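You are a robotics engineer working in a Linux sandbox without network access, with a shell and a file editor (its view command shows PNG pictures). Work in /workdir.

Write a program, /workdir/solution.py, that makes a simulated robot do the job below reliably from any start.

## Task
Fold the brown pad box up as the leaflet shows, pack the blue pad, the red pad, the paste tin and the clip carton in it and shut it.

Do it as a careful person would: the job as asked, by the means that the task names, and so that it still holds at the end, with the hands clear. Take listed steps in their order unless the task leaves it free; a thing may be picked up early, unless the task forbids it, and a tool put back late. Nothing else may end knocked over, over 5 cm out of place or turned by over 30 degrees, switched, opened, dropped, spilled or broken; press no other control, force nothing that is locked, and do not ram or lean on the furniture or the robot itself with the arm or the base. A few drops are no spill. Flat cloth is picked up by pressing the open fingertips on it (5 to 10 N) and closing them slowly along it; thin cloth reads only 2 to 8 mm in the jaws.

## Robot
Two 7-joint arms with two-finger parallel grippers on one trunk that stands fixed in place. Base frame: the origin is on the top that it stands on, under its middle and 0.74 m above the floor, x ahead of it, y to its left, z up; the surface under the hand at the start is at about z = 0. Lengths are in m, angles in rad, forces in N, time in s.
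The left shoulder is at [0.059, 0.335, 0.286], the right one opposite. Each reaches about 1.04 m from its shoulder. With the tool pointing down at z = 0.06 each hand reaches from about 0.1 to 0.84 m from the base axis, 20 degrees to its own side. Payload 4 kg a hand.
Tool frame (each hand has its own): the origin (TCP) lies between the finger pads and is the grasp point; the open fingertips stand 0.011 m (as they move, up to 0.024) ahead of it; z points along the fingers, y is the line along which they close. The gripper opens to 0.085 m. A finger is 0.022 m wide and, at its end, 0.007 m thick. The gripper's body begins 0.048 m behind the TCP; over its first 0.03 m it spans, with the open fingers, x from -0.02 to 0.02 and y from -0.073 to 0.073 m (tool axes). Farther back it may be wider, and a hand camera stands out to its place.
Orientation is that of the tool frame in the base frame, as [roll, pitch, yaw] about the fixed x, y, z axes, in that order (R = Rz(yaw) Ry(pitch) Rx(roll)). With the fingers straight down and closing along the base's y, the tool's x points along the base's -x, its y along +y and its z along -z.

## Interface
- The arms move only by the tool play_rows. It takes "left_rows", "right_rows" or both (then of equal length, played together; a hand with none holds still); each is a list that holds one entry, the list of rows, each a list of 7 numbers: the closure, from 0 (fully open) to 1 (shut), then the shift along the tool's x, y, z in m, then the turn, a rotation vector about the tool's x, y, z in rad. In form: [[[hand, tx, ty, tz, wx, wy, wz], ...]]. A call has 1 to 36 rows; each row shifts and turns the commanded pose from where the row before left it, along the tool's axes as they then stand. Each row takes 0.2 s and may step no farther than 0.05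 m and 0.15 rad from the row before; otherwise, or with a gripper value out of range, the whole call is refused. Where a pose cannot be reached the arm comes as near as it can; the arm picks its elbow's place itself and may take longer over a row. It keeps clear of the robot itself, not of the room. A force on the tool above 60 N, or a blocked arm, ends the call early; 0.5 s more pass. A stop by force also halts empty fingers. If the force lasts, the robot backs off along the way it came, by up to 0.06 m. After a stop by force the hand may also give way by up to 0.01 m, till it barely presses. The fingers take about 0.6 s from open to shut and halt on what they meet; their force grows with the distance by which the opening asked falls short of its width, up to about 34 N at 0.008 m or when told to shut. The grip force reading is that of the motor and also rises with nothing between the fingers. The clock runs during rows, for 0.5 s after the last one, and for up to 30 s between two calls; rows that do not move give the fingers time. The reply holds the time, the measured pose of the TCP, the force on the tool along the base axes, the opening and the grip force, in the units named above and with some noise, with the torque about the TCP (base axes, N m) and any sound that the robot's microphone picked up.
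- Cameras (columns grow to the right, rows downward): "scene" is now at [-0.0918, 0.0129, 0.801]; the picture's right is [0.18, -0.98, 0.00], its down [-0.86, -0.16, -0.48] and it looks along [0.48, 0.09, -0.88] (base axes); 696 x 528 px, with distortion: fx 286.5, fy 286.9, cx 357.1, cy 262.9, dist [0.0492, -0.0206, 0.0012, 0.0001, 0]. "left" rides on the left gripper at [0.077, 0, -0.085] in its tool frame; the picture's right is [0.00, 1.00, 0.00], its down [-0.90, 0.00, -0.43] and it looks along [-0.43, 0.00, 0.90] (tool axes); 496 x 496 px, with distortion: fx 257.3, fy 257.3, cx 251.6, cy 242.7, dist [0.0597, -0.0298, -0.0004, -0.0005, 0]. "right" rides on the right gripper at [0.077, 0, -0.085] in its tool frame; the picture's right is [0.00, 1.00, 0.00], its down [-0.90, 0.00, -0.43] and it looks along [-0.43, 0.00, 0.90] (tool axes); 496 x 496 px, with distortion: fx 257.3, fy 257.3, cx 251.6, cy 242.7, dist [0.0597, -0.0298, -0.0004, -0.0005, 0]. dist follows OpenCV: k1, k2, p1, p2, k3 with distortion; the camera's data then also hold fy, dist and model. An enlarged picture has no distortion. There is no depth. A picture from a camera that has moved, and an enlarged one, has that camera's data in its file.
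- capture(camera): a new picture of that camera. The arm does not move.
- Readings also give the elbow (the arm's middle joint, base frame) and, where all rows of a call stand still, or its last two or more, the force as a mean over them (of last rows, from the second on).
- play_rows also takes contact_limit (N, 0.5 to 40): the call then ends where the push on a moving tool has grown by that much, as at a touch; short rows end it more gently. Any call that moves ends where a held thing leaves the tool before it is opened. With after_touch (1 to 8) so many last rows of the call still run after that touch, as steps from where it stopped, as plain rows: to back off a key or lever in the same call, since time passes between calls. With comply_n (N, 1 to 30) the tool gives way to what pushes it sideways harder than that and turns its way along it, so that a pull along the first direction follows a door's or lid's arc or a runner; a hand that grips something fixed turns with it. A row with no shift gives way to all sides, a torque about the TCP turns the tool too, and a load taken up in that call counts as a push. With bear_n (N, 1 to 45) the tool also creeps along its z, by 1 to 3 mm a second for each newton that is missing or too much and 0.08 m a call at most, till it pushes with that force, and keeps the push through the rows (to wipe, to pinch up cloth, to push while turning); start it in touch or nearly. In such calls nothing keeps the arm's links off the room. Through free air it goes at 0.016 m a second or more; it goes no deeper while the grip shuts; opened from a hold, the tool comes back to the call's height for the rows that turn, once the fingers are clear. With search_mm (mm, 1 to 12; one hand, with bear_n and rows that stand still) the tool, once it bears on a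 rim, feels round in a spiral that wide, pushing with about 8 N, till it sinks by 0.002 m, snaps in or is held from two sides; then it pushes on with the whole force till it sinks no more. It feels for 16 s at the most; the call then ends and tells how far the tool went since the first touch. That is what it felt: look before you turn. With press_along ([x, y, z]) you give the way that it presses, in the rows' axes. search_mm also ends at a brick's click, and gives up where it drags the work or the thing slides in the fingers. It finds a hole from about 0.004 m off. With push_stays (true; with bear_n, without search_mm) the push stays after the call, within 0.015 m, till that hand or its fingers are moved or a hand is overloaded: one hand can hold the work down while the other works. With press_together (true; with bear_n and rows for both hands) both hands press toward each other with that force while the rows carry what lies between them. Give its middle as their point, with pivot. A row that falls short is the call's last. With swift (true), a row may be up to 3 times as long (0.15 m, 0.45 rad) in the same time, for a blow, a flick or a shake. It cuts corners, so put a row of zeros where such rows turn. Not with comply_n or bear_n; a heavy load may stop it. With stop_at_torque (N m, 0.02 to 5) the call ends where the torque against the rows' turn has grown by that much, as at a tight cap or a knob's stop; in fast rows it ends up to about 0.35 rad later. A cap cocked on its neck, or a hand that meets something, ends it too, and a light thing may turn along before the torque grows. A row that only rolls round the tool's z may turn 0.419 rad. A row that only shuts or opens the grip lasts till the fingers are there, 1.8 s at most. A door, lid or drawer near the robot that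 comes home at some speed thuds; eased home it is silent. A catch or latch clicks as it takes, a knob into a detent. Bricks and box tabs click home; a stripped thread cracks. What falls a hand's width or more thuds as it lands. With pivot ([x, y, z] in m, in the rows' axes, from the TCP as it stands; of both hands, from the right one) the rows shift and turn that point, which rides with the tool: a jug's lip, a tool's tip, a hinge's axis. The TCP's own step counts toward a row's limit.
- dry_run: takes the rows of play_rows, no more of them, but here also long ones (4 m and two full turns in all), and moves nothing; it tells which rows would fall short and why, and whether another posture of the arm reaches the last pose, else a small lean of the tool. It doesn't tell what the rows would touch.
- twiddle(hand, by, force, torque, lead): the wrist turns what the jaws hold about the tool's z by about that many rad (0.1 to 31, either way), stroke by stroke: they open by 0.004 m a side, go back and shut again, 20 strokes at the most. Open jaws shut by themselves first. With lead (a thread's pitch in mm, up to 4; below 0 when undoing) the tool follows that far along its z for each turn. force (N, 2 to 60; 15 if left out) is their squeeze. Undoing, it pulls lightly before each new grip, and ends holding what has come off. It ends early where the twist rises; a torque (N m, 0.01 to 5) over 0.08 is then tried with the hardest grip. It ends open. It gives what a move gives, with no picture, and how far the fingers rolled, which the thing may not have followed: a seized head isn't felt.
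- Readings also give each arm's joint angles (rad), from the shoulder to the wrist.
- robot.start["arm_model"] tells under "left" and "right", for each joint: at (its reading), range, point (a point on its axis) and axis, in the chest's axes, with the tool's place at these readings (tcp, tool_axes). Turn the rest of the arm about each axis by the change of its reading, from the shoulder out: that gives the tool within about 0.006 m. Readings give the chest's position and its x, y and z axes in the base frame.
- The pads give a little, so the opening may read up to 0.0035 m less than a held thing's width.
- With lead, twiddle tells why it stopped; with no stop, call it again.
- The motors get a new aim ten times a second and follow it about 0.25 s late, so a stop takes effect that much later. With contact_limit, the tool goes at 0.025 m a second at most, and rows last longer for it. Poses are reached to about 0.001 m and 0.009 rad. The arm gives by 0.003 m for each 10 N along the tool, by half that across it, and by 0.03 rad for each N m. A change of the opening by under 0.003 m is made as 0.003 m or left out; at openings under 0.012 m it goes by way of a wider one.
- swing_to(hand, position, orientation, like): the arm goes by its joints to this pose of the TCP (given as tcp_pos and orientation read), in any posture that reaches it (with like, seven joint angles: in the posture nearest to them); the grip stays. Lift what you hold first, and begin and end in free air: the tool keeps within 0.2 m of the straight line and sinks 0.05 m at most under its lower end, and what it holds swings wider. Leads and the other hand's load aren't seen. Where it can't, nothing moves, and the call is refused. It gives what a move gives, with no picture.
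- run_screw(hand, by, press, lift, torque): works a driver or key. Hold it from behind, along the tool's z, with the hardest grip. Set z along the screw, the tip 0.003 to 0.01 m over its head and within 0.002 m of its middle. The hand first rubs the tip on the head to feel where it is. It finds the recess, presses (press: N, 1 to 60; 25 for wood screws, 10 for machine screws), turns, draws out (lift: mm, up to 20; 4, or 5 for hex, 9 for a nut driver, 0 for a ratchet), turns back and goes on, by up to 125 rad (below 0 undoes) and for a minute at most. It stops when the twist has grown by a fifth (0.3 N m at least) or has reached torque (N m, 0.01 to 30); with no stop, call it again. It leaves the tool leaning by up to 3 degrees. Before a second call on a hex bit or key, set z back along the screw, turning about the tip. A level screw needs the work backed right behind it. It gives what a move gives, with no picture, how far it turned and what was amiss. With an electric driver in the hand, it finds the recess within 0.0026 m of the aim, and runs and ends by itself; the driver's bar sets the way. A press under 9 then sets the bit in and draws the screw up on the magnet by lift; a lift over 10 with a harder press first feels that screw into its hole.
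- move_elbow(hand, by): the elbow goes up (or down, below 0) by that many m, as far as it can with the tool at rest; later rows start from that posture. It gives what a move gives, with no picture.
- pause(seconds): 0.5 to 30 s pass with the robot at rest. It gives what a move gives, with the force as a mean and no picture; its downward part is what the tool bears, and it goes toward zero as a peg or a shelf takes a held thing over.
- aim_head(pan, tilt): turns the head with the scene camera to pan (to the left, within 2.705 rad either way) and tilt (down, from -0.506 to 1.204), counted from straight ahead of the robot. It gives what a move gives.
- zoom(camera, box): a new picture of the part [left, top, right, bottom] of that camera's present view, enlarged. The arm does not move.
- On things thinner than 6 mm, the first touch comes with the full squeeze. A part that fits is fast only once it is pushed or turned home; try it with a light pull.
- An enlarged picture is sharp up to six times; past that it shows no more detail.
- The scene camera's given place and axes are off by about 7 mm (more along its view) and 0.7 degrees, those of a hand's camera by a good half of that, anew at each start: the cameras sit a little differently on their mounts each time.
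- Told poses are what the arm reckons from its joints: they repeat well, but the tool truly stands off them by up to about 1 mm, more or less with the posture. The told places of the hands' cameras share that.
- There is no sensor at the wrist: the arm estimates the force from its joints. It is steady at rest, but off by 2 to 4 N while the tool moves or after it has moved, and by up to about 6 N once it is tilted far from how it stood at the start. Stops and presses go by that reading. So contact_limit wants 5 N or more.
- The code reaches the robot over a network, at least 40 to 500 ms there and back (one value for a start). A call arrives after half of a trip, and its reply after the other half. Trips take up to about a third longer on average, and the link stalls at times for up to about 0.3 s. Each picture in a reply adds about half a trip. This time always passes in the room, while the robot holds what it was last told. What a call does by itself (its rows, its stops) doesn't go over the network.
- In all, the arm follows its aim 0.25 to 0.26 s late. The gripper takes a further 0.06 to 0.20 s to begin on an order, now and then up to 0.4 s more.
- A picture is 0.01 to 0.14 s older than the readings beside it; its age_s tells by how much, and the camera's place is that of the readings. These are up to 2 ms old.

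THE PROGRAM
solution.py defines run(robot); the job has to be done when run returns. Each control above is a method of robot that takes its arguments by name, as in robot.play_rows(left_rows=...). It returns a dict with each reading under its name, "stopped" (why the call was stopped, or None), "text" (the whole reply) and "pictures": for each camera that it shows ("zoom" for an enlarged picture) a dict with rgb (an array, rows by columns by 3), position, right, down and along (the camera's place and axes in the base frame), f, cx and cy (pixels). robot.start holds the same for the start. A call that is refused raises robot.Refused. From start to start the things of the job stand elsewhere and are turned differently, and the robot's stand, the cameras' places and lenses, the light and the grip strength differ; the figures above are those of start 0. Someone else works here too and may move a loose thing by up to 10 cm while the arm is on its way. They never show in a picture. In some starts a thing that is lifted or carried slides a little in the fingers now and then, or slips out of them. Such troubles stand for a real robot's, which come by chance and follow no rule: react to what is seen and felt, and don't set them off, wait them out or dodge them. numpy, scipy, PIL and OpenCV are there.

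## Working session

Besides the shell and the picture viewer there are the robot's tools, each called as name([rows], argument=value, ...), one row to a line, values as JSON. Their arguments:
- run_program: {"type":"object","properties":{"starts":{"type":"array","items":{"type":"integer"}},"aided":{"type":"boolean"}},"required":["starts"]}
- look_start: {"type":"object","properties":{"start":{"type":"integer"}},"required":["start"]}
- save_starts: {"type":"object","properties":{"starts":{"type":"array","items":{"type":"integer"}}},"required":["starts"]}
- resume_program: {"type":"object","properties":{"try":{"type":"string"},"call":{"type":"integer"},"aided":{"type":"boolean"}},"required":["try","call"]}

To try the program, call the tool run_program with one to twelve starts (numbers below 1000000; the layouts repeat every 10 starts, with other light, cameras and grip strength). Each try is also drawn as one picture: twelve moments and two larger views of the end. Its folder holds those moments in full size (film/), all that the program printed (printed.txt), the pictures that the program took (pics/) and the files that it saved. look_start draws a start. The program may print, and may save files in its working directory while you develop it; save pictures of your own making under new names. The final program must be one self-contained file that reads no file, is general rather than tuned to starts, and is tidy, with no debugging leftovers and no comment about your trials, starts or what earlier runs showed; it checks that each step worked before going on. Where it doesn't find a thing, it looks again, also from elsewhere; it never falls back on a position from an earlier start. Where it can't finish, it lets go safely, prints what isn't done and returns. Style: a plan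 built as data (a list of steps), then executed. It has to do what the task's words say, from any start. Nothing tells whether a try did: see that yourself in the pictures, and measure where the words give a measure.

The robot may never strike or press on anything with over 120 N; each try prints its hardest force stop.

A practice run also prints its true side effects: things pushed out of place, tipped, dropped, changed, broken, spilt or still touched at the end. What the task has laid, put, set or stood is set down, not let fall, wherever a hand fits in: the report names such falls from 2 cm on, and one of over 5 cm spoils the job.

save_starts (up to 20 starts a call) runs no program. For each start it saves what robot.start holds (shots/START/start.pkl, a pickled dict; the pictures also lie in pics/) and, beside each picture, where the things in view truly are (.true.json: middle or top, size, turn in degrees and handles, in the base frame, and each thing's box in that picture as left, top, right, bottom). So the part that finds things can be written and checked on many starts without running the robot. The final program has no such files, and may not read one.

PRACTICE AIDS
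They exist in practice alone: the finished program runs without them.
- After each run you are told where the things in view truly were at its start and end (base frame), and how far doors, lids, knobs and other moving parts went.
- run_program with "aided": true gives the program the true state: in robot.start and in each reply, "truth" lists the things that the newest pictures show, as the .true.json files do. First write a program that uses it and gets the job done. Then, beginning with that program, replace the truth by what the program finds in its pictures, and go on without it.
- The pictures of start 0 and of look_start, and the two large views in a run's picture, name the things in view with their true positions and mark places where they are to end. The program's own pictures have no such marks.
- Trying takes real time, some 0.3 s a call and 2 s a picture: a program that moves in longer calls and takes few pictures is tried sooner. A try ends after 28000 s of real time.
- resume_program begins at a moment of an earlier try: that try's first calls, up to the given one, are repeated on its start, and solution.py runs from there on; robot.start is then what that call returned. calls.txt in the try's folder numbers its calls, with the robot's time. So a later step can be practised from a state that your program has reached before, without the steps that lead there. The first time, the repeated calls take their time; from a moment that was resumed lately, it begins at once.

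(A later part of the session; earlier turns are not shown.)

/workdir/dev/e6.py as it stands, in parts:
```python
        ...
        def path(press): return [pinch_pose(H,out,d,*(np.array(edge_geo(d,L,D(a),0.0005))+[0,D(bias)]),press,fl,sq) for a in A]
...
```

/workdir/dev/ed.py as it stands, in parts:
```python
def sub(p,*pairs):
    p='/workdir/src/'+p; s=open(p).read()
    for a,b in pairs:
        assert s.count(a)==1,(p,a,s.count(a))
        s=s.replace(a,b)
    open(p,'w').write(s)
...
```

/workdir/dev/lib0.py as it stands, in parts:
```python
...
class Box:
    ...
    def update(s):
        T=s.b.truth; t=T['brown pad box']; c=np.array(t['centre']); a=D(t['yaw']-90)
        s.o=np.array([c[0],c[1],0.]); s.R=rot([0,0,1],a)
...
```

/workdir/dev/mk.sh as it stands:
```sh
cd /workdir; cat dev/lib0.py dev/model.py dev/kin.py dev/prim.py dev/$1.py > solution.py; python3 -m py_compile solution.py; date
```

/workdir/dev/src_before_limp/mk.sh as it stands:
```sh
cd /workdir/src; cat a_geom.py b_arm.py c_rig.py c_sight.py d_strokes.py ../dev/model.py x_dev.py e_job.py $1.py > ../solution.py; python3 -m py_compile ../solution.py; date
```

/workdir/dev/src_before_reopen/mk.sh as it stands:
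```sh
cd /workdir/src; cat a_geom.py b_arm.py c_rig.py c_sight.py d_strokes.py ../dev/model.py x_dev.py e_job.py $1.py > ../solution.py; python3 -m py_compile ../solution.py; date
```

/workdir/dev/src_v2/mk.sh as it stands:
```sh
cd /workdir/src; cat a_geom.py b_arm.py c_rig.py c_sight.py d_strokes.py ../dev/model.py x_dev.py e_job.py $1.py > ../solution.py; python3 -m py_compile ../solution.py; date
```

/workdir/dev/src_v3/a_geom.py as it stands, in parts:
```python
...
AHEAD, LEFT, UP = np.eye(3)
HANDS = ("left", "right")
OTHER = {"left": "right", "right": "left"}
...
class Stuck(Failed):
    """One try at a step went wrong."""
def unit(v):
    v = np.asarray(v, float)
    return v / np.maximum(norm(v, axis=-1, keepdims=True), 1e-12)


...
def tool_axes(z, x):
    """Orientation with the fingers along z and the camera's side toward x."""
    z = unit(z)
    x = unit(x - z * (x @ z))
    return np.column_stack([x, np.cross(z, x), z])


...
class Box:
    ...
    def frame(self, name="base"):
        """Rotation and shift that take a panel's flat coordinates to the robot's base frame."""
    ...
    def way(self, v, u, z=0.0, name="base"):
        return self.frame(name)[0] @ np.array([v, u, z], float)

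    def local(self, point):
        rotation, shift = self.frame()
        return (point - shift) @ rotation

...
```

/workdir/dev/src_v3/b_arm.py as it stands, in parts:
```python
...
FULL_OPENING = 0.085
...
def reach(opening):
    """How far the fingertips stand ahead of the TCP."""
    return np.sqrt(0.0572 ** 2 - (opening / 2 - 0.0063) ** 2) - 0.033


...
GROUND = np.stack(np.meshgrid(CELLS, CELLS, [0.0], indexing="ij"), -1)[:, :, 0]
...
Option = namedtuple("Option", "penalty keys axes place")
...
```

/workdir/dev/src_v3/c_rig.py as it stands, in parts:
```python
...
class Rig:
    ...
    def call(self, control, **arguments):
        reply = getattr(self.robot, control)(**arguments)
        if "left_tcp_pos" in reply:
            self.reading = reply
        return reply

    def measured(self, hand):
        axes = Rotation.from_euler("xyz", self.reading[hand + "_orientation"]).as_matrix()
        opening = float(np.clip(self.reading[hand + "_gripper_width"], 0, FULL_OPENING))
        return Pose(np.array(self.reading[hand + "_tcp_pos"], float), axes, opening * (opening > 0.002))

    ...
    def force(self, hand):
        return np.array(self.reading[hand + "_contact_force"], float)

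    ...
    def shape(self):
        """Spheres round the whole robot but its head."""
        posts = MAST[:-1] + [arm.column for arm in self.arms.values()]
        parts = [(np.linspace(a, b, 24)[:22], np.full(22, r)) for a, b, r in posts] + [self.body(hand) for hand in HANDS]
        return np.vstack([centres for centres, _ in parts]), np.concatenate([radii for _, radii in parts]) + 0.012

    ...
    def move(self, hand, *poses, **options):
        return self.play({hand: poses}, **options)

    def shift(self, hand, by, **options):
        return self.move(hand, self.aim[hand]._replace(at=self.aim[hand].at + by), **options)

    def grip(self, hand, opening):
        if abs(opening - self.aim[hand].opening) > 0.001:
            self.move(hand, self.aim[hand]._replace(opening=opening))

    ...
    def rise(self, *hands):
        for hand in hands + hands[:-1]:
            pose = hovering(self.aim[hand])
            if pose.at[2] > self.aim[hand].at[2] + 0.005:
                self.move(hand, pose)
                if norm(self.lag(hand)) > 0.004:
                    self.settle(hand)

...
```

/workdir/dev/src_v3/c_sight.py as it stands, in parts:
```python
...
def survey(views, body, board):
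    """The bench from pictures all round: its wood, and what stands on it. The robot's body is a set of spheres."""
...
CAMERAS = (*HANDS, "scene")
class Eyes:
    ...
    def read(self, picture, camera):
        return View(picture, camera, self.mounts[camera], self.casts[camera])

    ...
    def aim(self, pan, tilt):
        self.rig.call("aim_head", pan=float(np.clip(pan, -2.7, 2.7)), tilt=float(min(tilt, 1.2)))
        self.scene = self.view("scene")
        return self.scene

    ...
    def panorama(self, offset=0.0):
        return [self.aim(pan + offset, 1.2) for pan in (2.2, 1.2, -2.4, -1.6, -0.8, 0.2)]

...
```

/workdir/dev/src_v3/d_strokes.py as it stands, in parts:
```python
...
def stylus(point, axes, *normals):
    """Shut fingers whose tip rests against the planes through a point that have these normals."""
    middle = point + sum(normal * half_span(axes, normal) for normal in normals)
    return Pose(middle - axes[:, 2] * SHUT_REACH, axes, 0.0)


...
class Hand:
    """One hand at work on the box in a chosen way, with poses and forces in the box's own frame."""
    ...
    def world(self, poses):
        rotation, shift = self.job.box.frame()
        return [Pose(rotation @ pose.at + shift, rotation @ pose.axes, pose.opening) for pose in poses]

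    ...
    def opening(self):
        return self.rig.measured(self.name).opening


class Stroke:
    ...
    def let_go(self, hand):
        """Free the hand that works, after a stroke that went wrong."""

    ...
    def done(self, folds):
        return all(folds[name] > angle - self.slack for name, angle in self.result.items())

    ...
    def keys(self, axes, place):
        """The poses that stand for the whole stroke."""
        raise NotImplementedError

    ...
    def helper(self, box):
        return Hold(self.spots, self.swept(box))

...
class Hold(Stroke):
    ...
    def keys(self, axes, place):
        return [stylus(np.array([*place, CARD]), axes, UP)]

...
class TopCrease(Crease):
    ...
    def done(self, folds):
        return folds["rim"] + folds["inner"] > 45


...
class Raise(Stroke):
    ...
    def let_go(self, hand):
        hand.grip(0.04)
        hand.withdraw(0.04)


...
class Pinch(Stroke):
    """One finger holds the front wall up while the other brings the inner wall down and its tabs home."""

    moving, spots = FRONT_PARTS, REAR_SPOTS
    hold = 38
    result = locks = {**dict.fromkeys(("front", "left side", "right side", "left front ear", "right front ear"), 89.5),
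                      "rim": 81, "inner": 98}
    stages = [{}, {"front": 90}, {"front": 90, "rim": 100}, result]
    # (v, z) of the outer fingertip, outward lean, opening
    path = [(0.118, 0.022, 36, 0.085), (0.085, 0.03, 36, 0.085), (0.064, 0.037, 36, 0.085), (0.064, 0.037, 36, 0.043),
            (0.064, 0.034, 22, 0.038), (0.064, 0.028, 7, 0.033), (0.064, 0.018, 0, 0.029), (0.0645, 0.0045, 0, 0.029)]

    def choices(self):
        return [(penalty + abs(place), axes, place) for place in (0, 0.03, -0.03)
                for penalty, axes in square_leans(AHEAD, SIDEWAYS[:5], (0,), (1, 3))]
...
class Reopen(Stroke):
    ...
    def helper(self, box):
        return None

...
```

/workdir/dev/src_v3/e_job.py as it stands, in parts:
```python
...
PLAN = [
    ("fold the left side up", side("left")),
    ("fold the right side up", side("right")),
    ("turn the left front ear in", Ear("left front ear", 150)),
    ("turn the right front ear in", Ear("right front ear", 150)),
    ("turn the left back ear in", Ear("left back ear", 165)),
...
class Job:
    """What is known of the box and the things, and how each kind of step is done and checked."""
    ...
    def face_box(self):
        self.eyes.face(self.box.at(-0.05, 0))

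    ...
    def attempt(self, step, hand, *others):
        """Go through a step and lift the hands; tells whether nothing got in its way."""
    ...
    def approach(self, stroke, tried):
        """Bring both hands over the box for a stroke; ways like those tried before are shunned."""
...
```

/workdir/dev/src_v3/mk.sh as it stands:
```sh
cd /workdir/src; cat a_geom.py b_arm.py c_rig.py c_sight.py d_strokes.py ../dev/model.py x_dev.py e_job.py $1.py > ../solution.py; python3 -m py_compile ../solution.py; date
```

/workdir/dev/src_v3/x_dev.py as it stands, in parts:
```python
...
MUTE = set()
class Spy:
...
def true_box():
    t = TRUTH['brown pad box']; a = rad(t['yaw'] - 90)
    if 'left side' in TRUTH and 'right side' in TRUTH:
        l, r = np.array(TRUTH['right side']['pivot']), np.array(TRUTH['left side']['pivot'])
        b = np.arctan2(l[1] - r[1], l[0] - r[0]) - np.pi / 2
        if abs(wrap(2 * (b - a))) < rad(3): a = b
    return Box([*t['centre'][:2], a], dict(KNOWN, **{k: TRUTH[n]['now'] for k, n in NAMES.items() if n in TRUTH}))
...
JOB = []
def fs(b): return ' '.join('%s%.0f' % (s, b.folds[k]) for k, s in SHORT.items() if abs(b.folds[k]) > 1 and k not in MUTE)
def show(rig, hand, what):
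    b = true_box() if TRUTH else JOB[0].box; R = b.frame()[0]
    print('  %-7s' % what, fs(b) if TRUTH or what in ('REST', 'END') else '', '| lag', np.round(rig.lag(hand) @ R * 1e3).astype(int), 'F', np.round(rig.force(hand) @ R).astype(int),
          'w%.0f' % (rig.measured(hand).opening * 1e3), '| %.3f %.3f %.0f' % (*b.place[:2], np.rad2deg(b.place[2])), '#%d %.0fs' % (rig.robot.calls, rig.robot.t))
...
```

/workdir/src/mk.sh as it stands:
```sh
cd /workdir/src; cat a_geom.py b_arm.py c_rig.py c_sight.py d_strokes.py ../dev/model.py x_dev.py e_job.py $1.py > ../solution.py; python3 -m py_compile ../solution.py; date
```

```bash
cd /workdir; cat > src/m9.py <<'EOF'
class Pinch2(Pinch):
    def work(self, hand, helper):
        def astride(*spot):
            return self.astride(hand.axes, hand.place, *spot)
        hand.move(hand.keys[1])
        for a, b in zip(self.path, self.path[1:]):
            hand.move(*[astride(*spot) for spot in np.linspace(a, b, 7)[1:]])
        hand.move(*[astride(0.0655, 0.005, 0, opening) for opening in (0.026, 0.023, 0.02)])
        home = astride(0.0655, 0.005, 0, 0.01)._replace(opening=0)
        away = unit([0.06 - helper.place[0], hand.place - helper.place[1], 0])
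        for pull in (0, 0.008, 0.016, 0.023, 0.029, 0.035):
            hand.move(*[home._replace(at=home.at + away * pull)] * 3, step=0.005)
            if hand.opening() < 0.012 or hand.force() @ away < -36:
                break
        hand.move(home, step=0.005)
        for k in range(2):
            hand.grip(0.018); show(hand.rig, hand.name, 'ease')
            hand.move(astride(0.0655, 0.016, 0, 0.018), step=0.004)
            hand.move(*[home._replace(at=home.at + UP * 0.012)] * 3)
            hand.move(home, step=0.002)
        hand.grip(0.035); show(hand.rig, hand.name, 'open')
        if "click" not in hand.rig.reading["text"]:
            self.let_go(hand)
def run_(robot):
    robot = Spy(robot); job = Job(robot); JOB.append(job); rig = job.rig; sys.short = 1
    MUTE.update(('left back ear', 'right back ear'))
    def glance(*a, **k):
        for c in CAMERAS: rig.call('capture', camera=c)
        job.box = true_box(); return [job.box]
    job.glance = glance; glance(); b = job.box; print(fs(b), b.place * [1, 1, 57.3])
    for h in HANDS:
        p = rig.measured(h); R = b.frame()[0]; front = p.axes[:, 1] * np.sign((p.axes[:, 1] @ R)[0])
        print(h, 'outer tip', b.local(p.at + p.axes[:, 2] * reach(p.opening) + front * p.opening / 2) * 1e3, 'w', p.opening, 'z', p.axes[:, 2] @ R, 'x', p.axes[:, 0] @ R, 'F', rig.force(h) @ R)
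    W = max(HANDS, key=lambda h: b.local(rig.measured(h).at)[0])
    if rig.measured(W).opening < 0.06:
        rig.grip(W, 0); show(rig, W, 'shut')
        for k in range(4): rig.shift(W, b.way(0.008, 0), step=0.005); show(rig, W, 'pull')
        rig.shift(W, b.way(-0.032, 0), step=0.005); show(rig, W, 'back')
        rig.grip(W, FULL_OPENING); show(rig, W, 'open')
    views = job.eyes.panorama(0); rig.bench = survey(views, rig.shape(), np.zeros(GROUND.shape[:2], bool)); job.face_box()
    rig.rise(W, OTHER[W]); glance(); job.place = job.box.place; job.step = PLAN[8][1]
    for st in (Pinch(), Pinch2(), Pinch2()):
        print('==', type(st).__name__)
        hands = job.approach(st, []); job.attempt(st, *hands); glance(); show(rig, W, 'REST')
        if st.done(job.box.folds): break
EOF
sh src/mk.sh m9; grep -n "def grip" -A14 src/c_rig.py; grep -n "def __init__" -A12 src/c_rig.py | head -20
```

```text
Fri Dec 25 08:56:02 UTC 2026
104:    def grip(self, hand, opening):
105-        if abs(opening - self.aim[hand].opening) > 0.001:
106-            self.move(hand, self.aim[hand]._replace(opening=opening))
107-
108-    def reaches(self, poses):
109-        """Whether each arm can follow its poses from the posture that it has."""
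110-        reply = self.robot.dry_run(**{hand + "_rows": self.rows(self.aim[hand], list(poses[hand])) for hand in poses})
111-        return "fall short" not in reply["text"]
112-
113-    def rise(self, *hands):
114-        for hand in hands + hands[:-1]:
115-            pose = hovering(self.aim[hand])
116-            if pose.at[2] > self.aim[hand].at[2] + 0.005:
117-                self.move(hand, pose)
118-                if norm(self.lag(hand)) > 0.004:
11:    def __init__(self, robot):
12-        self.robot = robot
13-        self.reading = robot.start
14-        chest = np.array(robot.start["chest position"])
15-        self.arms = {hand: Arm(robot.start["arm_model"][hand], chest) for hand in HANDS}
16-        self.aim = {hand: self.measured(hand) for hand in HANDS}
17-        self.random = np.random.default_rng(0)
18-        self.bench = None
19-
20-    def call(self, control, **arguments):
21-        reply = getattr(self.robot, control)(**arguments)
22-        if "left_tcp_pos" in reply:
23-            self.reading = reply
```

resume_program(try="096_start225", call=725, aided=true)

```text
start 225: the program ran to its end; ended at 1313 s after 63 calls; force stops 0; side effects: none; picture: runs/097_start225/film.png
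truly, at the start (base frame, m): brown pad box middle [0.047, -0.164, 0.002], turned 45.0 degrees; blue pad middle [0.316, -0.062, 0.021], turned 41.0 degrees; brown pad box inside top [0.046, -0.163, 0.003], turned 45.0 degrees; red pad middle [0.268, -0.002, 0.021], turned 36.0 degrees; paste tin middle [0.218, 0.059, 0.023], turned 47.0 degrees; clip carton middle [0.171, 0.118, 0.023], turned 43.0 degrees; pad kit board middle [0.243, 0.028, 0.006], turned 39.0 degrees
truly, at the end (base frame, m): brown pad box middle [-0.124, -0.199, 0.002], turned 134.0 degrees; brown pad box inside top [-0.126, -0.2, 0.003], turned 134.0 degrees; red pad middle [0.268, -0.002, 0.021], turned 36.0 degrees; paste tin middle [0.218, 0.059, 0.023], turned 47.0 degrees; clip carton middle [0.171, 0.118, 0.023], turned 43.0 degrees; brown pad box wall top middle [-0.081, -0.156, 0.045], turned to 74.9 degrees (shut 90.0, open 0.0); brown pad box inner wall middle [-0.084, -0.159, 0.025], turned to 103.8 degrees (shut 90.0, open 0.0); brown pad box front wall middle [-0.079, -0.154, 0.023], turned to 89.5 degrees (shut 90.0, open 0.0); brown pad box left front ear middle [-0.016, -0.223, 0.024], turned to 89.5 degrees (shut 90.0, open 0.0); brown pad box back wall middle [-0.186, -0.259, 0.002], turned to 0.2 degrees (shut 90.0, open 0.0); brown pad box right back ear middle [-0.237, -0.176, 0.024], turned to 80.9 degrees (shut 90.0, open 0.0); brown pad box left back ear middle [-0.104, -0.313, 0.024], turned to 81.0 degrees (shut 90.0, open 0.0); brown pad box left side middle [-0.041, -0.285, 0.023], turned to 88.3 degrees (shut 90.0, open 0.0); brown pad box right front ear middle [-0.146, -0.09, 0.024], turned to 89.5 degrees (shut 90.0, open 0.0); brown pad box right side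 middle [-0.208, -0.114, 0.023], turned to 88.3 degrees (shut 90.0, open 0.0); brown pad box lid middle [-0.243, -0.316, 0.002], turned to -0.2 degrees (shut 90.0, open 0.0)
truly, parts that move: brown pad box right front ear turns from 90 (shut) to 0 (open) degrees: -0 at the start, -61.1 to 149.9 on the way, 89.5 at the end; brown pad box right side turns from 90 (shut) to 0 (open) degrees: 0 at the start, -0.1 to 156.7 on the way, 88.3 at the end; brown pad box right back ear turns from 90 (shut) to 0 (open) degrees: 0 at the start, -65.1 to 159.8 on the way, 80.9 at the end; brown pad box front wall turns from 90 (shut) to 0 (open) degrees: -0 at the start, -0.1 to 93.9 on the way, 89.5 at the end; brown pad box right lid wing turns from 90 (shut) to 0 (open) degrees: 0 at the start, 0 to 0.1 on the way, 0.1 at the end; brown pad box wall top turns from 90 (shut) to 0 (open) degrees: -0 at the start, -0.1 to 121.5 on the way, 74.9 at the end; brown pad box inner wall turns from 90 (shut) to 0 (open) degrees: -0 at the start, -6.2 to 123.5 on the way, 103.8 at the end; brown pad box back wall turns from 90 (shut) to 0 (open) degrees: -0 at the start, -0.3 to 1.2 on the way, 0.2 at the end
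 tip [-46.029  -1.318   4.937] w 0.0 z [ 0.184 -0.177 -0.967] x [-0.693  0.674 -0.255] F [ 0.707 -4.101 40.9  ]
  shut    F84 R91 I22 rS90 lfe89 rfe90 | lag [0 0 0] F [ 1  1 15] w47 | -0.123 -0.198 45 #4 1248s
  pull    F84 R91 I22 rS90 lfe89 rfe89 | lag [-8  0  0] F [-13  -2  10] w47 | -0.123 -0.198 45 #5 1249s
  pull    F80 R78 I45 rS90 lfe89 rfe89 | lag [-10   1  -1] F [-19   0   6] w45 | -0.122 -0.196 46 #6 1250s
  pull    F90 R43 I124 B1 rS90 lfe90 rfe90 | lag [ -5   5 -11] F [-4  4  1] w18 | -0.120 -0.192 48 #7 1250s
  pull    F91 R58 I121 rS90 lfe90 rfe90 | lag [ -9   4 -13] F [-25   3  -6] w10 | -0.120 -0.192 48 #8 1252s
  back    F91 R60 I119 rS90 lfe90 rfe90 | lag [ 13  -1 -13] F [19  1  0] w9 | -0.124 -0.199 45 #9 1253s
  open    F50 R54 I65 rS87 lfe85 rfe85 | lag [ 13  -2 -13] F [0 1 1] w85 | -0.124 -0.199 45 #10 1255s
    >> left hand out of reach, approached as far as the arm can: row 1 (row 1: the arm would meet the other arm; short by 0.024 m and 0.0 rad)
== Pinch
  costs ['1.0', '1.1', '3.2']
   left z[ 0.  0. -1.] x[-0. -1.  0.] -0.03 c0.6 right z[ 0.18 -0.18 -0.97] x[-0.7  0.7 -0.3] (-0.045, 0) c0.2
  sett1352 F50 R54 I65 lS87 rS87 lfe84 rfe84 | lag [0 0 0] F [-1  0  0] w0 | -0.124 -0.199 44 #40 1284s
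  work1687 F50 R54 I65 lS87 rS87 lfe84 rfe84 | lag [0 0 0] F [ 1  1 -1] w85 | -0.124 -0.199 44 #46 1288s
  work1689 F55 R53 I64 lS86 rS86 lfe85 rfe85 | lag [1 0 0] F [ 1  2 -1] w85 | -0.124 -0.199 44 #47 1290s
  work1689 F88 R51 I63 lS85 rS85 lfe90 rfe90 | lag [ 1  0 -1] F [ 4  2 -1] w85 | -0.124 -0.199 45 #48 1291s
  work1689 F89 R51 I63 lS85 rS85 lfe91 rfe91 | lag [0 0 0] F [ 2  0 -1] w44 | -0.124 -0.199 44 #49 1293s
  work1689 F89 R51 I63 lS85 rS85 lfe91 rfe91 | lag [1 0 1] F [5 0 2] w39 | -0.124 -0.199 44 #50 1295s
  work1689 F90 R54 I66 lS86 rS85 lfe92 rfe93 | lag [ 1 -1  1] F [ 3 -1  3] w34 | -0.124 -0.199 44 #51 1298s
  work1689 F90 R60 I74 lS86 rS86 lfe93 rfe94 | lag [1 0 6] F [5 0 5] w31 | -0.124 -0.199 44 #52 1299s
  work1689 F89 R68 I80 lS87 rS87 lfe91 rfe91 | lag [ 1 -1  7] F [7 1 6] w31 | -0.124 -0.199 44 #53 1301s
  work1690 F88 R69 I92 lS87 rS87 lfe89 rfe89 | lag [0 0 6] F [5 1 4] w21 | -0.124 -0.199 44 #54 1303s
  work1695 F90 R71 I109 lS88 rS88 lfe90 rfe90 | lag [ 1 -1  6] F [1 0 3] w10 | -0.124 -0.199 44 #55 1304s
  work1698 F90 R71 I109 lS88 rS88 lfe90 rfe90 | lag [ 1 -1  6] F [1 0 3] w10 | -0.124 -0.199 44 #56 1305s
  REST    F90 R75 I104 lS88 rS88 lfe90 rfe90 | lag [ 0  0 -1] F [0 1 0] w85 | -0.124 -0.199 44 #63 1313s
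```

```bash
cd /workdir; head -5 runs/097_start225/printed.txt | cut -c1-220; sed -n '/def play/,/def grip/p' src/c_rig.py; for f in runs/09[01]_start*/printed.txt runs/08[6-9]_start*/printed.txt; do sed -n '/^== 8/,/^== 9/p' $f | grep -B2 "work1690\|work16.. F.. R.. I.*w2[0-5]" | grep work | sed 's/lS.*| lag/ lag/; s/| [-0-9. ]*#.*//' | tail -3 | head -2 | tr '\n' ' '; echo; done | grep work | head -30
```

```text
F84 R91 I22 rS90 lfe89 rfe91 [-0.123 -0.198 45.003]
left outer tip [ 69.187 -30.495  16.806] w 0.0467 z [-0.035 -0.003 -0.999] x [ 0.008 -1.     0.003] F [ 1.273  1.273 14.4  ]
right outer tip [-46.029  -1.318   4.937] w 0.0 z [ 0.184 -0.177 -0.967] x [-0.693  0.674 -0.255] F [ 0.707 -4.101 40.9  ]
  shut    F84 R91 I22 rS90 lfe89 rfe90 | lag [0 0 0] F [ 1  1 15] w47 | -0.123 -0.198 45 #4 1248s
  pull    F84 R91 I22 rS90 lfe89 rfe89 | lag [-8  0  0] F [-13  -2  10] w47 | -0.123 -0.198 45 #5 1249s
    def play(self, poses, step=0.04, carrying=False, **options):
        """Take each hand through its poses; tells whether that ran to its end.

        Card that slides out of half-open fingers also stops the robot, which matters only when carrying."""
        paths = {hand: self.between(self.aim[hand], list(poses[hand]), step) for hand in poses}
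        length = max(map(len, paths.values()))
        paths = {hand: path + path[-1:] * (length - len(path)) for hand, path in paths.items()}
        rows = {hand + "_rows": self.rows(self.aim[hand], path[:36]) for hand, path in paths.items()}
        reply = self.call("play_rows", **rows, **options)
        stopped = reply["stopped"] or ""
        row = re.search(r"row (\d+)", stopped)
        played = int(row[1]) if row else min(length, 36)
        self.aim.update({hand: path[played - 1] for hand, path in paths.items()})
        if stopped:
            aims = dict(self.aim)
            for hand in HANDS:
                self.settle(hand)
            if carrying or "held thing" not in stopped:
                return False
            strayed = [hand for hand in HANDS if hand in paths or norm(aims[hand].at - self.aim[hand].at) > 0.002]
            self.play({hand: [aims[hand]] for hand in strayed}, 0.008)
        return played == length or self.play({hand: path[played:] for hand, path in paths.items()}, step, carrying, **options)

    def move(self, hand, *poses, **options):
        return self.play({hand: poses}, **options)

    def shift(self, hand, by, **options):
        return self.move(hand, self.aim[hand]._replace(at=self.aim[hand].at + by), **options)

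    def grip(self, hand, opening):
  work1695 F88 R95 I63 B1  lag [-3  0 -2] F [-3 -1 -1] w25    work1695 F88 R92 I67  lag [-6  1 -2] F [-10   5   0] w24  
  work1689 F78 R95 I12  lag [3 0 8] F [ 4 -3 18] w49    work1689 F89 R89 I56  lag [ 2  0 -1] F [5 1 0] w33  
  work1689 F86 R85 I50 B1  lag [ 0 -1  0] F [ 3 -1  1] w40    work1690 F88 R97 I61  lag [ 0 -1 -1] F [ 2  0 -1] w25  
  work1689 F78 R92 I16  lag [1 0 8] F [ 1  2 25] w49    work1689 F89 R91 I57  lag [ 1  0 -1] F [ 5 -6  7] w32  
  work1689 F79 R94 I12 B1  lag [1 0 9] F [ 5  1 29] w49    work1689 F89 R88 I59  lag [ 2 -1 -1] F [ 8 -3  2] w32  
  work1689 F79 R94 I13  lag [2 0 8] F [ 5  2 23] w49    work1689 F86 R81 I55  lag [1 0 0] F [ 4 -2  6] w40  
  work1689 F89 R91 I58  lag [ 1  1 -1] F [3 3 1] w31    work1690 F88 R93 I66  lag [ 0  0 -1] F [-2  2  0] w24  
  work1689 F78 R94 I13  lag [1 0 9] F [ 3  2 25] w49    work1689 F89 R96 I52  lag [1 0 0] F [ 2 -3  1] w31  
  work1690 F86 R80 I57  lag [-3  0 -2] F [-4  3  0] w38    work1695 F86 R78 I62  lag [-5  0 -3] F [-7  3  2] w37  
  work1689 F76 R95 I11  lag [ 4  0 11] F [ 3 -6 24] w49    work1689 F85 R77 I63  lag [2 0 0] F [3 2 1] w38  
  work1689 F86 R90 I33  lag [-3 -1  3] F [-1 -1  5] w45    work1690 F86 R89 I37  lag [-8  0  1] F [-12  -1   0] w44  
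  work1689 F75 R95 I11  lag [ 4  0 11] F [ 5 -8 24] w49    work1689 F85 R74 I66  lag [ 2  0 -1] F [ 4  0 -1] w38  
```

```bash
cd /workdir; cat > src/m9.py <<'EOF'
def run_(robot):
    robot = Spy(robot); job = Job(robot); JOB.append(job); rig = job.rig; sys.short = 1
    MUTE.update(('left back ear', 'right back ear', 'left side', 'right side', 'left front ear', 'right front ear'))
    def glance(*a, **k):
        for c in CAMERAS: rig.call('capture', camera=c)
        job.box = true_box(); return [job.box]
    job.glance = glance; glance(); self = Pinch()
    W = 'left'; axes = tool_axes(-UP, -LEFT)
    hand = Hand(job, namedtuple('W', 'hand option')(W, Option(0, [], axes, -0.03)))
    helper = Hand(job, namedtuple('W', 'hand option')('right', Option(0, [], axes, (-0.045, 0))))
    def astride(*spot):
        return self.astride(hand.axes, hand.place, *spot)
    rig.aim[W] = hand.world([astride(*self.path[-1])])[0]; show(rig, W, 'start')
    for z in (0.001, -0.003, -0.007, -0.011):
        if hand.opening() > 0.036:
            hand.move(astride(0.0645, z, 0, 0.029))
    hand.move(*[astride(0.0655, 0.005, 0, opening) for opening in (0.026, 0.023, 0.02)])
    home = astride(0.0655, 0.005, 0, 0.01)._replace(opening=0)
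    away = unit([0.06 - helper.place[0], hand.place - helper.place[1], 0])
    for pull in (0, 0.008, 0.016, 0.023, 0.029, 0.035):
        hand.move(*[home._replace(at=home.at + away * pull)] * 3, step=0.005)
        if hand.opening() < 0.012 or hand.force() @ away < -36:
            break
    hand.move(home, step=0.005)
    hand.grip(0.035); show(rig, W, 'open'); hand.grip(0.08); show(rig, W, 'open')
EOF
sh src/mk.sh m9
```

```text
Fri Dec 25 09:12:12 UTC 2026
```

resume_program(try="096_start225", call=725, aided=true)

```text
start 225: the program ran to its end; ended at 1255 s after 11 calls; force stops 0; side effects: pad box is still touched; picture: runs/098_start225/film.png
truly, at the start (base frame, m): brown pad box middle [0.047, -0.164, 0.002], turned 45.0 degrees; blue pad middle [0.316, -0.062, 0.021], turned 41.0 degrees; brown pad box inside top [0.046, -0.163, 0.003], turned 45.0 degrees; red pad middle [0.268, -0.002, 0.021], turned 36.0 degrees; paste tin middle [0.218, 0.059, 0.023], turned 47.0 degrees; clip carton middle [0.171, 0.118, 0.023], turned 43.0 degrees; pad kit board middle [0.243, 0.028, 0.006], turned 39.0 degrees
truly, at the end (base frame, m): brown pad box middle [-0.123, -0.198, 0.001], turned 135.0 degrees; blue pad middle [0.316, -0.062, 0.021], turned 41.0 degrees; brown pad box inside top [-0.124, -0.199, 0.003], turned 135.0 degrees; red pad middle [0.268, -0.002, 0.021], turned 36.0 degrees; paste tin middle [0.218, 0.059, 0.023], turned 47.0 degrees; clip carton middle [0.171, 0.118, 0.023], turned 43.0 degrees; brown pad box inner wall middle [-0.083, -0.157, 0.025], turned to 98.3 degrees (shut 90.0, open 0.0); brown pad box front wall middle [-0.078, -0.152, 0.023], turned to 89.4 degrees (shut 90.0, open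 0.0); brown pad box wall top middle [-0.08, -0.155, 0.045], turned to 80.6 degrees (shut 90.0, open 0.0); brown pad box back wall middle [-0.183, -0.259, 0.002], turned to 0.8 degrees (shut 90.0, open 0.0); brown pad box left front ear middle [-0.015, -0.22, 0.024], turned to 89.5 degrees (shut 90.0, open 0.0); brown pad box right back ear middle [-0.236, -0.177, 0.023], turned to 81.0 degrees (shut 90.0, open 0.0); brown pad box left back ear middle [-0.101, -0.311, 0.023], turned to 81.1 degrees (shut 90.0, open 0.0); brown pad box left side middle [-0.038, -0.282, 0.023], turned to 89.0 degrees (shut 90.0, open 0.0); brown pad box lid middle [-0.24, -0.316, 0.003], turned to -0.2 degrees (shut 90.0, open 0.0); brown pad box right side middle [-0.208, -0.114, 0.023], turned to 89.0 degrees (shut 90.0, open 0.0)
truly, parts that move: brown pad box inner wall turns from 90 (shut) to 0 (open) degrees: 22.2 at the start, 22.2 to 109.5 on the way, 98.3 at the end; brown pad box wall top turns from 90 (shut) to 0 (open) degrees: 91.5 at the start, 70.6 to 91.5 on the way, 80.6 at the end; brown pad box front wall turns from 90 (shut) to 0 (open) degrees: 84.1 at the start, 84.1 to 89.9 on the way, 89.4 at the end; brown pad box back wall turns from 90 (shut) to 0 (open) degrees: 0.4 at the start, 0.4 to 1.6 on the way, 0.8 at the end; brown pad box left front ear turns from 90 (shut) to 0 (open) degrees: 91 at the start, 89.3 to 91 on the way, 89.5 at the end; brown pad box right back ear turns from 90 (shut) to 0 (open) degrees: 81 at the start, 81 to 81 on the way, 81 at the end; brown pad box left back ear turns from 90 (shut) to 0 (open) degrees: 81.1 at the start, 81.1 to 81.1 on the way, 81.1 at the end; brown pad box left side turns from 90 (shut) to 0 (open) degrees: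 90.4 at the start, 89 to 90.4 on the way, 89 at the end
  start   F84 R91 I22 | lag [-3 -1 11] F [ 1  1 14] w47 | -0.123 -0.198 45 #3 1247s
  run_2776 F85 R87 I40 | lag [-2 -1  7] F [1 1 6] w42 | -0.123 -0.198 45 #4 1248s
  run_2776 F86 R84 I55 | lag [-1  0  4] F [4 2 5] w37 | -0.123 -0.198 45 #5 1248s
  run_2776 F87 R85 I56 | lag [-1 -1  8] F [ 8  3 14] w36 | -0.123 -0.198 45 #6 1249s
  run_2777 F88 R88 I74 B2 | lag [0 0 0] F [3 0 0] w22 | -0.123 -0.198 45 #7 1250s
  run_2781 F90 R71 I110 B1 | lag [ 1  0 -2] F [ 1 -1 -1] w9 | -0.123 -0.198 45 #8 1252s
  run_2784 F90 R71 I110 B1 | lag [ 1  0 -2] F [ 2 -1 -1] w9 | -0.123 -0.198 45 #9 1253s
    >> heard: click, click
  open    F89 R81 I98 | lag [-1  0  2] F [ 0  0 -1] w35 | -0.123 -0.198 45 #10 1254s
  open    F89 R81 I98 | lag [-1  0  2] F [ 0  0 -1] w80 | -0.123 -0.198 45 #11 1255s
```

```bash
cd /workdir; cat > src/m9.py <<'EOF'
def finish(self, hand, helper, drags):
    def astride(*spot):
        return self.astride(hand.axes, hand.place, *spot)
    hand.move(*[astride(0.0655, 0.005, 0, opening) for opening in (0.026, 0.023, 0.02)])
    home = astride(0.0655, 0.005, 0, 0.01)._replace(opening=0)
    away = unit([0.06 - helper.place[0], hand.place - helper.place[1], 0])
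    for pull in (0, 0.008, 0.016, 0.023, 0.029, 0.035):
        hand.move(*[home._replace(at=home.at + away * pull)] * 3, step=0.005)
        if hand.opening() < 0.012 or hand.force() @ away < -36:
            break
    hand.move(home, step=0.005)
    for k in range(drags):
        hand.move(astride(0.0655, 0.005, 0, 0.016), astride(0.0655, 0.005, 0, 0.016), astride(0.0655, 0.018, 0, 0.016), step=0.004)
        hand.move(*[home._replace(at=home.at + UP * 0.013)] * 3)
        hand.move(home, step=0.002)
    hand.grip(0.035); show(hand.rig, hand.name, 'open')
    if "click" not in hand.rig.reading["text"]:
        self.let_go(hand)
class Pinch2(Pinch):
    drags = 0
    def work(self, hand, helper):
        self.quiet = True
        hand.rig.move(hand.name, *hand.world([hand.keys[1]]))
        for a, b in zip(self.path, self.path[1:]):
            hand.rig.move(hand.name, *hand.world([self.astride(hand.axes, hand.place, *spot) for spot in np.linspace(a, b, 7)[1:]]))
        finish(self, hand, helper, self.drags)
def run_(robot):
    robot = Spy(robot); job = Job(robot); JOB.append(job); rig = job.rig; sys.short = 1
    MUTE.update(('left back ear', 'right back ear', 'left side', 'right side', 'left front ear', 'right front ear'))
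    def glance(*a, **k):
        for c in CAMERAS: rig.call('capture', camera=c)
        job.box = true_box(); return [job.box]
    job.glance = glance; glance(); self = Pinch()
    W = 'left'; axes = tool_axes(-UP, -LEFT)
    hand = Hand(job, namedtuple('W', 'hand option')(W, Option(0, [], axes, -0.03)))
    helper = Hand(job, namedtuple('W', 'hand option')('right', Option(0, [], axes, (-0.045, 0))))
    rig.aim[W] = hand.world([self.astride(axes, -0.03, *self.path[-1])])[0]; show(rig, W, 'start')
    finish(self, hand, helper, 0)
    views = job.eyes.panorama(0); rig.bench = survey(views, rig.shape(), np.zeros(GROUND.shape[:2], bool)); job.face_box()
    rig.rise(W, OTHER[W]); glance(); job.place = job.box.place; job.step = PLAN[8][1]; show(rig, W, 'REST')
    for drags in (0, 2, 2):
        if self.done(job.box.folds): break
        st = Pinch2(); st.drags = drags
        print('==', drags)
        hands = job.approach(st, []); job.attempt(st, *hands); glance(); show(rig, W, 'REST')
EOF
sh src/mk.sh m9
```

```text
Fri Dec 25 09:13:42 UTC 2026
```

resume_program(try="096_start225", call=725, aided=true)

```text
start 225: the program ran to its end; ended at 1372 s after 106 calls; force stops 0; side effects: none; picture: runs/099_start225/film.png
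truly, at the start (base frame, m): brown pad box middle [0.047, -0.164, 0.002], turned 45.0 degrees; blue pad middle [0.316, -0.062, 0.021], turned 41.0 degrees; brown pad box inside top [0.046, -0.163, 0.003], turned 45.0 degrees; red pad middle [0.268, -0.002, 0.021], turned 36.0 degrees; paste tin middle [0.218, 0.059, 0.023], turned 47.0 degrees; clip carton middle [0.171, 0.118, 0.023], turned 43.0 degrees; pad kit board middle [0.243, 0.028, 0.006], turned 39.0 degrees
truly, at the end (base frame, m): brown pad box middle [-0.125, -0.199, 0.002], turned 136.0 degrees; brown pad box inside top [-0.127, -0.2, 0.003], turned 136.0 degrees; paste tin middle [0.218, 0.059, 0.023], turned 47.0 degrees; clip carton middle [0.171, 0.118, 0.023], turned 43.0 degrees; brown pad box wall top middle [-0.083, -0.155, 0.046], turned to 71.6 degrees (shut 90.0, open 0.0); brown pad box inner wall middle [-0.086, -0.157, 0.026], turned to 107.0 degrees (shut 90.0, open 0.0); brown pad box front wall middle [-0.081, -0.152, 0.023], turned to 89.7 degrees (shut 90.0, open 0.0); brown pad box left front ear middle [-0.016, -0.219, 0.024], turned to 89.6 degrees (shut 90.0, open 0.0); brown pad box right back ear middle [-0.239, -0.18, 0.024], turned to 80.9 degrees (shut 90.0, open 0.0); brown pad box back wall middle [-0.185, -0.261, 0.002], turned to 0.1 degrees (shut 90.0, open 0.0); brown pad box right side middle [-0.212, -0.116, 0.023], turned to 88.2 degrees (shut 90.0, open 0.0); brown pad box left side middle [-0.039, -0.281, 0.023], turned to 88.2 degrees (shut 90.0, open 0.0); brown pad box right front ear middle [-0.151, -0.091, 0.024], turned to 89.6 degrees (shut 90.0, open 0.0); brown pad box left back ear middle [-0.101, -0.312, 0.024], turned to 81.0 degrees (shut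 90.0, open 0.0); brown pad box lid middle [-0.24, -0.319, 0.002], turned to -0.1 degrees (shut 90.0, open 0.0); brown pad box right lid wing middle [-0.336, -0.232, 0.002], turned to 0.1 degrees (shut 90.0, open 0.0)
truly, parts that move: brown pad box inner wall turns from 90 (shut) to 0 (open) degrees: 22.2 at the start, 22.2 to 132.4 on the way, 107 at the end; brown pad box wall top turns from 90 (shut) to 0 (open) degrees: 91.5 at the start, 8.4 to 91.5 on the way, 71.6 at the end; brown pad box front wall turns from 90 (shut) to 0 (open) degrees: 84.1 at the start, 47.3 to 90.7 on the way, 89.7 at the end; brown pad box back wall turns from 90 (shut) to 0 (open) degrees: 0.4 at the start, 0.1 to 0.7 on the way, 0.1 at the end; brown pad box left front ear turns from 90 (shut) to 0 (open) degrees: 91 at the start, 80.3 to 92.6 on the way, 89.6 at the end; brown pad box right back ear turns from 90 (shut) to 0 (open) degrees: 81 at the start, 80.9 to 81 on the way, 80.9 at the end; brown pad box left back ear turns from 90 (shut) to 0 (open) degrees: 81.1 at the start, 81 to 81.1 on the way, 81 at the end; brown pad box left side turns from 90 (shut) to 0 (open) degrees: 90.4 at the start, 81.2 to 90.4 on the way, 88.2 at the end
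21 | lag [-25   9   3] F [-31   6  -1] w33 | -0.116 -0.191 47 #9 1256s
  fini2768 F84 R16 I121 | lag [-30  11   3] F [-32   6  -2] w32 | -0.115 -0.191 47 #10 1257s
  fini2771 F88 R8 I132 | lag [0 0 1] F [ 1 -1  0] w30 | -0.117 -0.193 46 #11 1260s
  open    F82 R35 I95 | lag [-2  0  1] F [-2  0  0] w40 | -0.117 -0.193 46 #12 1261s
  REST    F47 R36 I74 | lag [1 0 1] F [1 1 1] w85 | -0.121 -0.196 46 #32 1284s
== 0
  costs ['1.9', '1.9', '2.5']
   left z[ 0.  0. -1.] x[-0. -1.  0.] -0.03 c1.4 right z[ 0.18 -0.18 -0.97] x[-0.7  0.7 -0.3] (-0.045, 0.03) c0.2
  sett1352 F47 R36 I74 | lag [ 0 -1 -1] F [1 1 1] w0 | -0.121 -0.196 46 #42 1294s
  fini2764 F89 R54 I107 | lag [-1 -1  5] F [1 2 3] w21 | -0.122 -0.197 46 #56 1312s
  fini2768 F90 R64 I116 | lag [ 0 -1  3] F [-4  0  1] w10 | -0.122 -0.197 46 #57 1314s
  fini2771 F90 R64 I116 | lag [-1 -1  3] F [-4 -1  1] w10 | -0.122 -0.197 46 #58 1314s
  open    F88 R64 I94 | lag [-1  0  3] F [-2  2  1] w36 | -0.122 -0.197 46 #59 1316s
  REST    F51 R45 I73 | lag [0 0 0] F [0 1 0] w85 | -0.122 -0.197 46 #65 1322s
== 2
  costs ['1.7', '1.8', '4.5']
   left z[ 0.  0. -1.] x[-0. -1.  0.] -0.03 c1.3 right z[ 0.18 -0.18 -0.97] x[-0.7  0.7 -0.3] (-0.045, 0.03) c0.2
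  sett1352 F51 R45 I73 | lag [0 0 0] F [-1 -1  1] w0 | -0.122 -0.197 46 #74 1331s
   STOP stopped in row 5 (left hand): the held thing left the tool; the commanded pose is now the measured one
  fini2764 F89 R62 I107 | lag [-1  0 -2] F [-5  0 -3] w21 | -0.126 -0.200 46 #90 1353s
  fini2768 F90 R66 I114 | lag [-4  1 -2] F [-10   1   0] w9 | -0.126 -0.200 46 #91 1355s
  fini2771 F90 R66 I114 | lag [-4  1 -2] F [-9  1  0] w9 | -0.126 -0.199 46 #92 1356s
  fini2773 F89 R65 I107 | lag [ 0 -1  0] F [-3  1 -3] w16 | -0.126 -0.199 46 #93 1357s
  fini2774 F90 R67 I113 | lag [-3  0 -1] F [-8  2  0] w9 | -0.126 -0.199 47 #94 1358s
  fini2775 F90 R67 I113 | lag [-3  0 12] F [ 0  5 21] w9 | -0.126 -0.199 47 #95 1360s
  fini2773 F90 R71 I107 | lag [0 0 0] F [ 1  2 -2] w16 | -0.126 -0.199 47 #96 1362s
  fini2774 F90 R72 I108 | lag [-3 -1 -1] F [-6  0 -1] w9 | -0.126 -0.199 47 #97 1363s
  fini2775 F90 R72 I108 | lag [-3 -1 12] F [ 1  4 21] w9 | -0.126 -0.199 47 #98 1365s
  open    F90 R72 I107 | lag [-3 -1 12] F [ 1  1 -1] w35 | -0.126 -0.199 47 #99 1367s
    >> left hand out of reach, approached as far as the arm can: row 2 (row 2: the arm would meet the other arm; short by 0.027 m and 0.0 rad)
  REST    F90 R72 I107 | lag [-1  0  1] F [ 0  1 -1] w85 | -0.125 -0.199 47 #106 1372s
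```

```bash
cd /workdir/dev; cat > /tmp/e2.py <<'EOF'
from ed import *
sub('d_strokes.py',
("""            hand.move(*[astride(*spot) for spot in np.linspace(a, b, 7)[1:]])
        hand.move(*[astride(0.0655, 0.005, 0, opening) for opening in (0.026, 0.023, 0.02)])
""",
"""            hand.move(*[astride(*spot) for spot in np.linspace(a, b, 7)[1:]])
        # While the inner wall's edge props the jaws open, only a push from above bends it the right way.
        for z in (0.001, -0.003, -0.007):
            if hand.opening() > 0.038:
                hand.move(astride(0.0645, z, 0, 0.029))
        hand.move(*[astride(0.0655, 0.005, 0, opening) for opening in (0.026, 0.023, 0.02)])
"""),
("""        hand.move(home, step=0.005)
        if hand.opening() > 0.013:
            raise Stuck("the inner wall did not come home")
""",
"""        hand.move(home, step=0.005)
        again, self.squeezed = self.squeezed, True
        if hand.opening() > 0.013:
            raise Stuck("the inner wall did not come home")
        for _ in range(2 * again):
            hand.move(*[astride(0.0655, z, 0, 0.016) for z in (0.005, 0.005, 0.018)], step=0.004)
            hand.move(*[home._replace(at=home.at + UP * 0.013)] * 3)
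            hand.move(home, step=0.002)
"""),
("""    hold = 38
    result = locks = {**dict""",
"""    hold = 38
    squeezed = False  # whether it has been squeezed in vain, so that the inner wall hangs high and has to be drawn down
    result = locks = {**dict"""))
EOF
PYTHONPATH=. python3 /tmp/e2.py; cd ..; python3 - <<'EOF'
s=open('/workdir/src/m9.py').read()
s=s.split("    for drags in (0, 2, 2):")[0]+'''    st = Pinch(); st.squeezed = True
    for k in range(2):
        if self.done(job.box.folds): break
        print('==', k)
        hands = job.approach(st, []); job.attempt(st, *hands); glance(); show(rig, W, 'REST')
    hand = hands[0]; hand.grip(0)
    hand.move(*[stylus(np.array([0.0605, hand.place, z]), hand.axes, UP) for z in (0.08, 0.05)])
    for z in (0.044, 0.04, 0.036, 0.032, 0.06):
        hand.move(stylus(np.array([0.0605, hand.place, z]), hand.axes, UP), step=0.004)
'''
open('/workdir/src/m9.py','w').write(s)
EOF
sh src/mk.sh m9
```

```text
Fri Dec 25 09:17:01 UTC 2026
```

resume_program(try="096_start225", call=725, aided=true)

```text
start 225: the program ran to its end; ended at 1397 s after 124 calls; force stops 0; side effects: none; picture: runs/100_start225/film.png
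truly, at the start (base frame, m): brown pad box middle [0.047, -0.164, 0.002], turned 45.0 degrees; blue pad middle [0.316, -0.062, 0.021], turned 41.0 degrees; brown pad box inside top [0.046, -0.163, 0.003], turned 45.0 degrees; red pad middle [0.268, -0.002, 0.021], turned 36.0 degrees; paste tin middle [0.218, 0.059, 0.023], turned 47.0 degrees; clip carton middle [0.171, 0.118, 0.023], turned 43.0 degrees; pad kit board middle [0.243, 0.028, 0.006], turned 39.0 degrees
truly, at the end (base frame, m): brown pad box middle [-0.122, -0.196, 0.002], turned 136.0 degrees; brown pad box inside top [-0.123, -0.197, 0.003], turned 136.0 degrees; paste tin middle [0.218, 0.059, 0.023], turned 47.0 degrees; clip carton middle [0.171, 0.118, 0.023], turned 43.0 degrees; brown pad box inner wall middle [-0.073, -0.145, 0.046], turned to 73.1 degrees (shut 90.0, open 0.0); brown pad box wall top middle [-0.059, -0.13, 0.038], turned to 44.9 degrees (shut 90.0, open 0.0); brown pad box front wall middle [-0.068, -0.14, 0.018], turned to 50.4 degrees (shut 90.0, open 0.0); brown pad box left front ear middle [-0.01, -0.214, 0.025], turned to 83.7 degrees (shut 90.0, open 0.0); brown pad box right back ear middle [-0.236, -0.176, 0.025], turned to 80.8 degrees (shut 90.0, open 0.0); brown pad box left side middle [-0.034, -0.279, 0.023], turned to 85.9 degrees (shut 90.0, open 0.0); brown pad box back wall middle [-0.181, -0.258, 0.002], turned to -0.2 degrees (shut 90.0, open 0.0); brown pad box right front ear middle [-0.145, -0.085, 0.025], turned to 83.7 degrees (shut 90.0, open 0.0); brown pad box right side middle [-0.209, -0.113, 0.023], turned to 85.9 degrees (shut 90.0, open 0.0); brown pad box left back ear middle [-0.096, -0.309, 0.025], turned to 80.9 degrees (shut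 90.0, open 0.0); brown pad box lid middle [-0.236, -0.317, 0.002], turned to -0.1 degrees (shut 90.0, open 0.0); brown pad box right lid wing middle [-0.333, -0.229, 0.002], turned to 0.1 degrees (shut 90.0, open 0.0)
truly, parts that move: brown pad box inner wall turns from 90 (shut) to 0 (open) degrees: 22.2 at the start, 22.2 to 132.8 on the way, 73.1 at the end; brown pad box wall top turns from 90 (shut) to 0 (open) degrees: 91.5 at the start, 8 to 91.5 on the way, 44.9 at the end; brown pad box front wall turns from 90 (shut) to 0 (open) degrees: 84.1 at the start, 47.3 to 90.9 on the way, 50.4 at the end; brown pad box back wall turns from 90 (shut) to 0 (open) degrees: 0.4 at the start, -0.2 to 0.8 on the way, -0.2 at the end; brown pad box left front ear turns from 90 (shut) to 0 (open) degrees: 91 at the start, 80.3 to 93.9 on the way, 83.7 at the end; brown pad box right back ear turns from 90 (shut) to 0 (open) degrees: 81 at the start, 80.8 to 81 on the way, 80.8 at the end; brown pad box left back ear turns from 90 (shut) to 0 (open) degrees: 81.1 at the start, 80.9 to 81.1 on the way, 80.9 at the end; brown pad box left side turns from 90 (shut) to 0 (open) degrees: 90.4 at the start, 81.2 to 90.4 on the way, 85.9 at the end
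 x[-0.7  0.7 -0.3] (-0.045, 0.03) c0.2
  sett1352 F50 R45 I73 | lag [ 0  0 -1] F [-1  1  1] w0 | -0.122 -0.197 46 #84 1344s
  work1688 F50 R45 I73 | lag [-1  1  0] F [ 0  1 -1] w85 | -0.122 -0.197 46 #90 1348s
  work1690 F55 R44 I72 | lag [0 0 0] F [ 0  1 -3] w85 | -0.123 -0.197 46 #91 1350s
  work1690 F88 R42 I71 | lag [ 1  0 -2] F [ 4  2 -3] w85 | -0.123 -0.197 46 #92 1351s
  work1690 F88 R42 I71 | lag [1 0 0] F [ 3  1 -1] w44 | -0.123 -0.197 46 #93 1353s
  work1690 F87 R42 I71 | lag [1 0 0] F [4 1 0] w39 | -0.123 -0.197 46 #94 1355s
  work1690 F89 R46 I75 | lag [1 0 1] F [5 2 3] w34 | -0.123 -0.197 46 #95 1357s
   STOP stopped in row 4 (left hand): the held thing left the tool; the commanded pose is now the measured one
  work1690 F88 R55 I90 | lag [ 1 -1  1] F [0 1 2] w30 | -0.125 -0.198 46 #98 1364s
  work1690 F88 R58 I94 | lag [1 0 0] F [0 3 1] w30 | -0.125 -0.198 46 #99 1365s
   STOP stopped in row 3 (left hand): the held thing left the tool; the commanded pose is now the measured one
  work1695 F89 R59 I104 | lag [0 0 0] F [ 1  2 -1] w21 | -0.123 -0.197 46 #101 1368s
  work1700 F90 R66 I114 | lag [0 0 0] F [ 0  1 -2] w9 | -0.123 -0.197 46 #102 1371s
  work1703 F90 R66 I114 | lag [0 0 0] F [ 0  1 -2] w9 | -0.123 -0.197 46 #103 1372s
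  work1708 F89 R63 I101 | lag [0 0 1] F [ 1  3 -3] w17 | -0.123 -0.197 46 #104 1373s
  work1709 F90 R67 I113 | lag [0 0 1] F [0 2 0] w9 | -0.123 -0.197 46 #105 1375s
  work1710 F90 R67 I113 | lag [ 0  0 14] F [ 9  6 27] w9 | -0.123 -0.197 46 #106 1377s
  work1708 F89 R64 I101 | lag [ 0  1 -1] F [ 0  2 -2] w17 | -0.123 -0.197 46 #107 1379s
  work1709 F90 R68 I112 | lag [ 0  1 -1] F [1 4 0] w9 | -0.123 -0.197 46 #108 1380s
  work1710 F90 R68 I112 | lag [ 0  1 12] F [ 8  6 25] w9 | -0.123 -0.197 46 #109 1382s
    >> left hand out of reach, approached as far as the arm can: row 2 (row 2: the arm would meet the other arm; short by 0.018 m and 0.0 rad)
  REST    F51 R45 I73 | lag [0 0 0] F [0 1 0] w85 | -0.123 -0.197 46 #117 1389s
  run_2817 F51 R45 I73 | lag [0 0 0] F [0 1 1] w0 | -0.123 -0.197 46 #119 1391s
  run_2819 F52 R45 I75 | lag [-2  0  4] F [0 2 6] w0 | -0.123 -0.197 46 #120 1392s
  run_2819 F53 R46 I77 | lag [-3  0  6] F [-2  2  9] w0 | -0.123 -0.197 46 #121 1393s
  run_2819 F54 R46 I78 | lag [-3  0  9] F [ 0  3 15] w0 | -0.123 -0.197 46 #122 1394s
  run_2819 F54 R46 I78 | lag [-3  0 13] F [ 2  4 22] w0 | -0.123 -0.197 46 #123 1395s
  run_2819 F50 R45 I73 | lag [0 0 0] F [-1  1 -1] w0 | -0.122 -0.196 47 #124 1397s
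```

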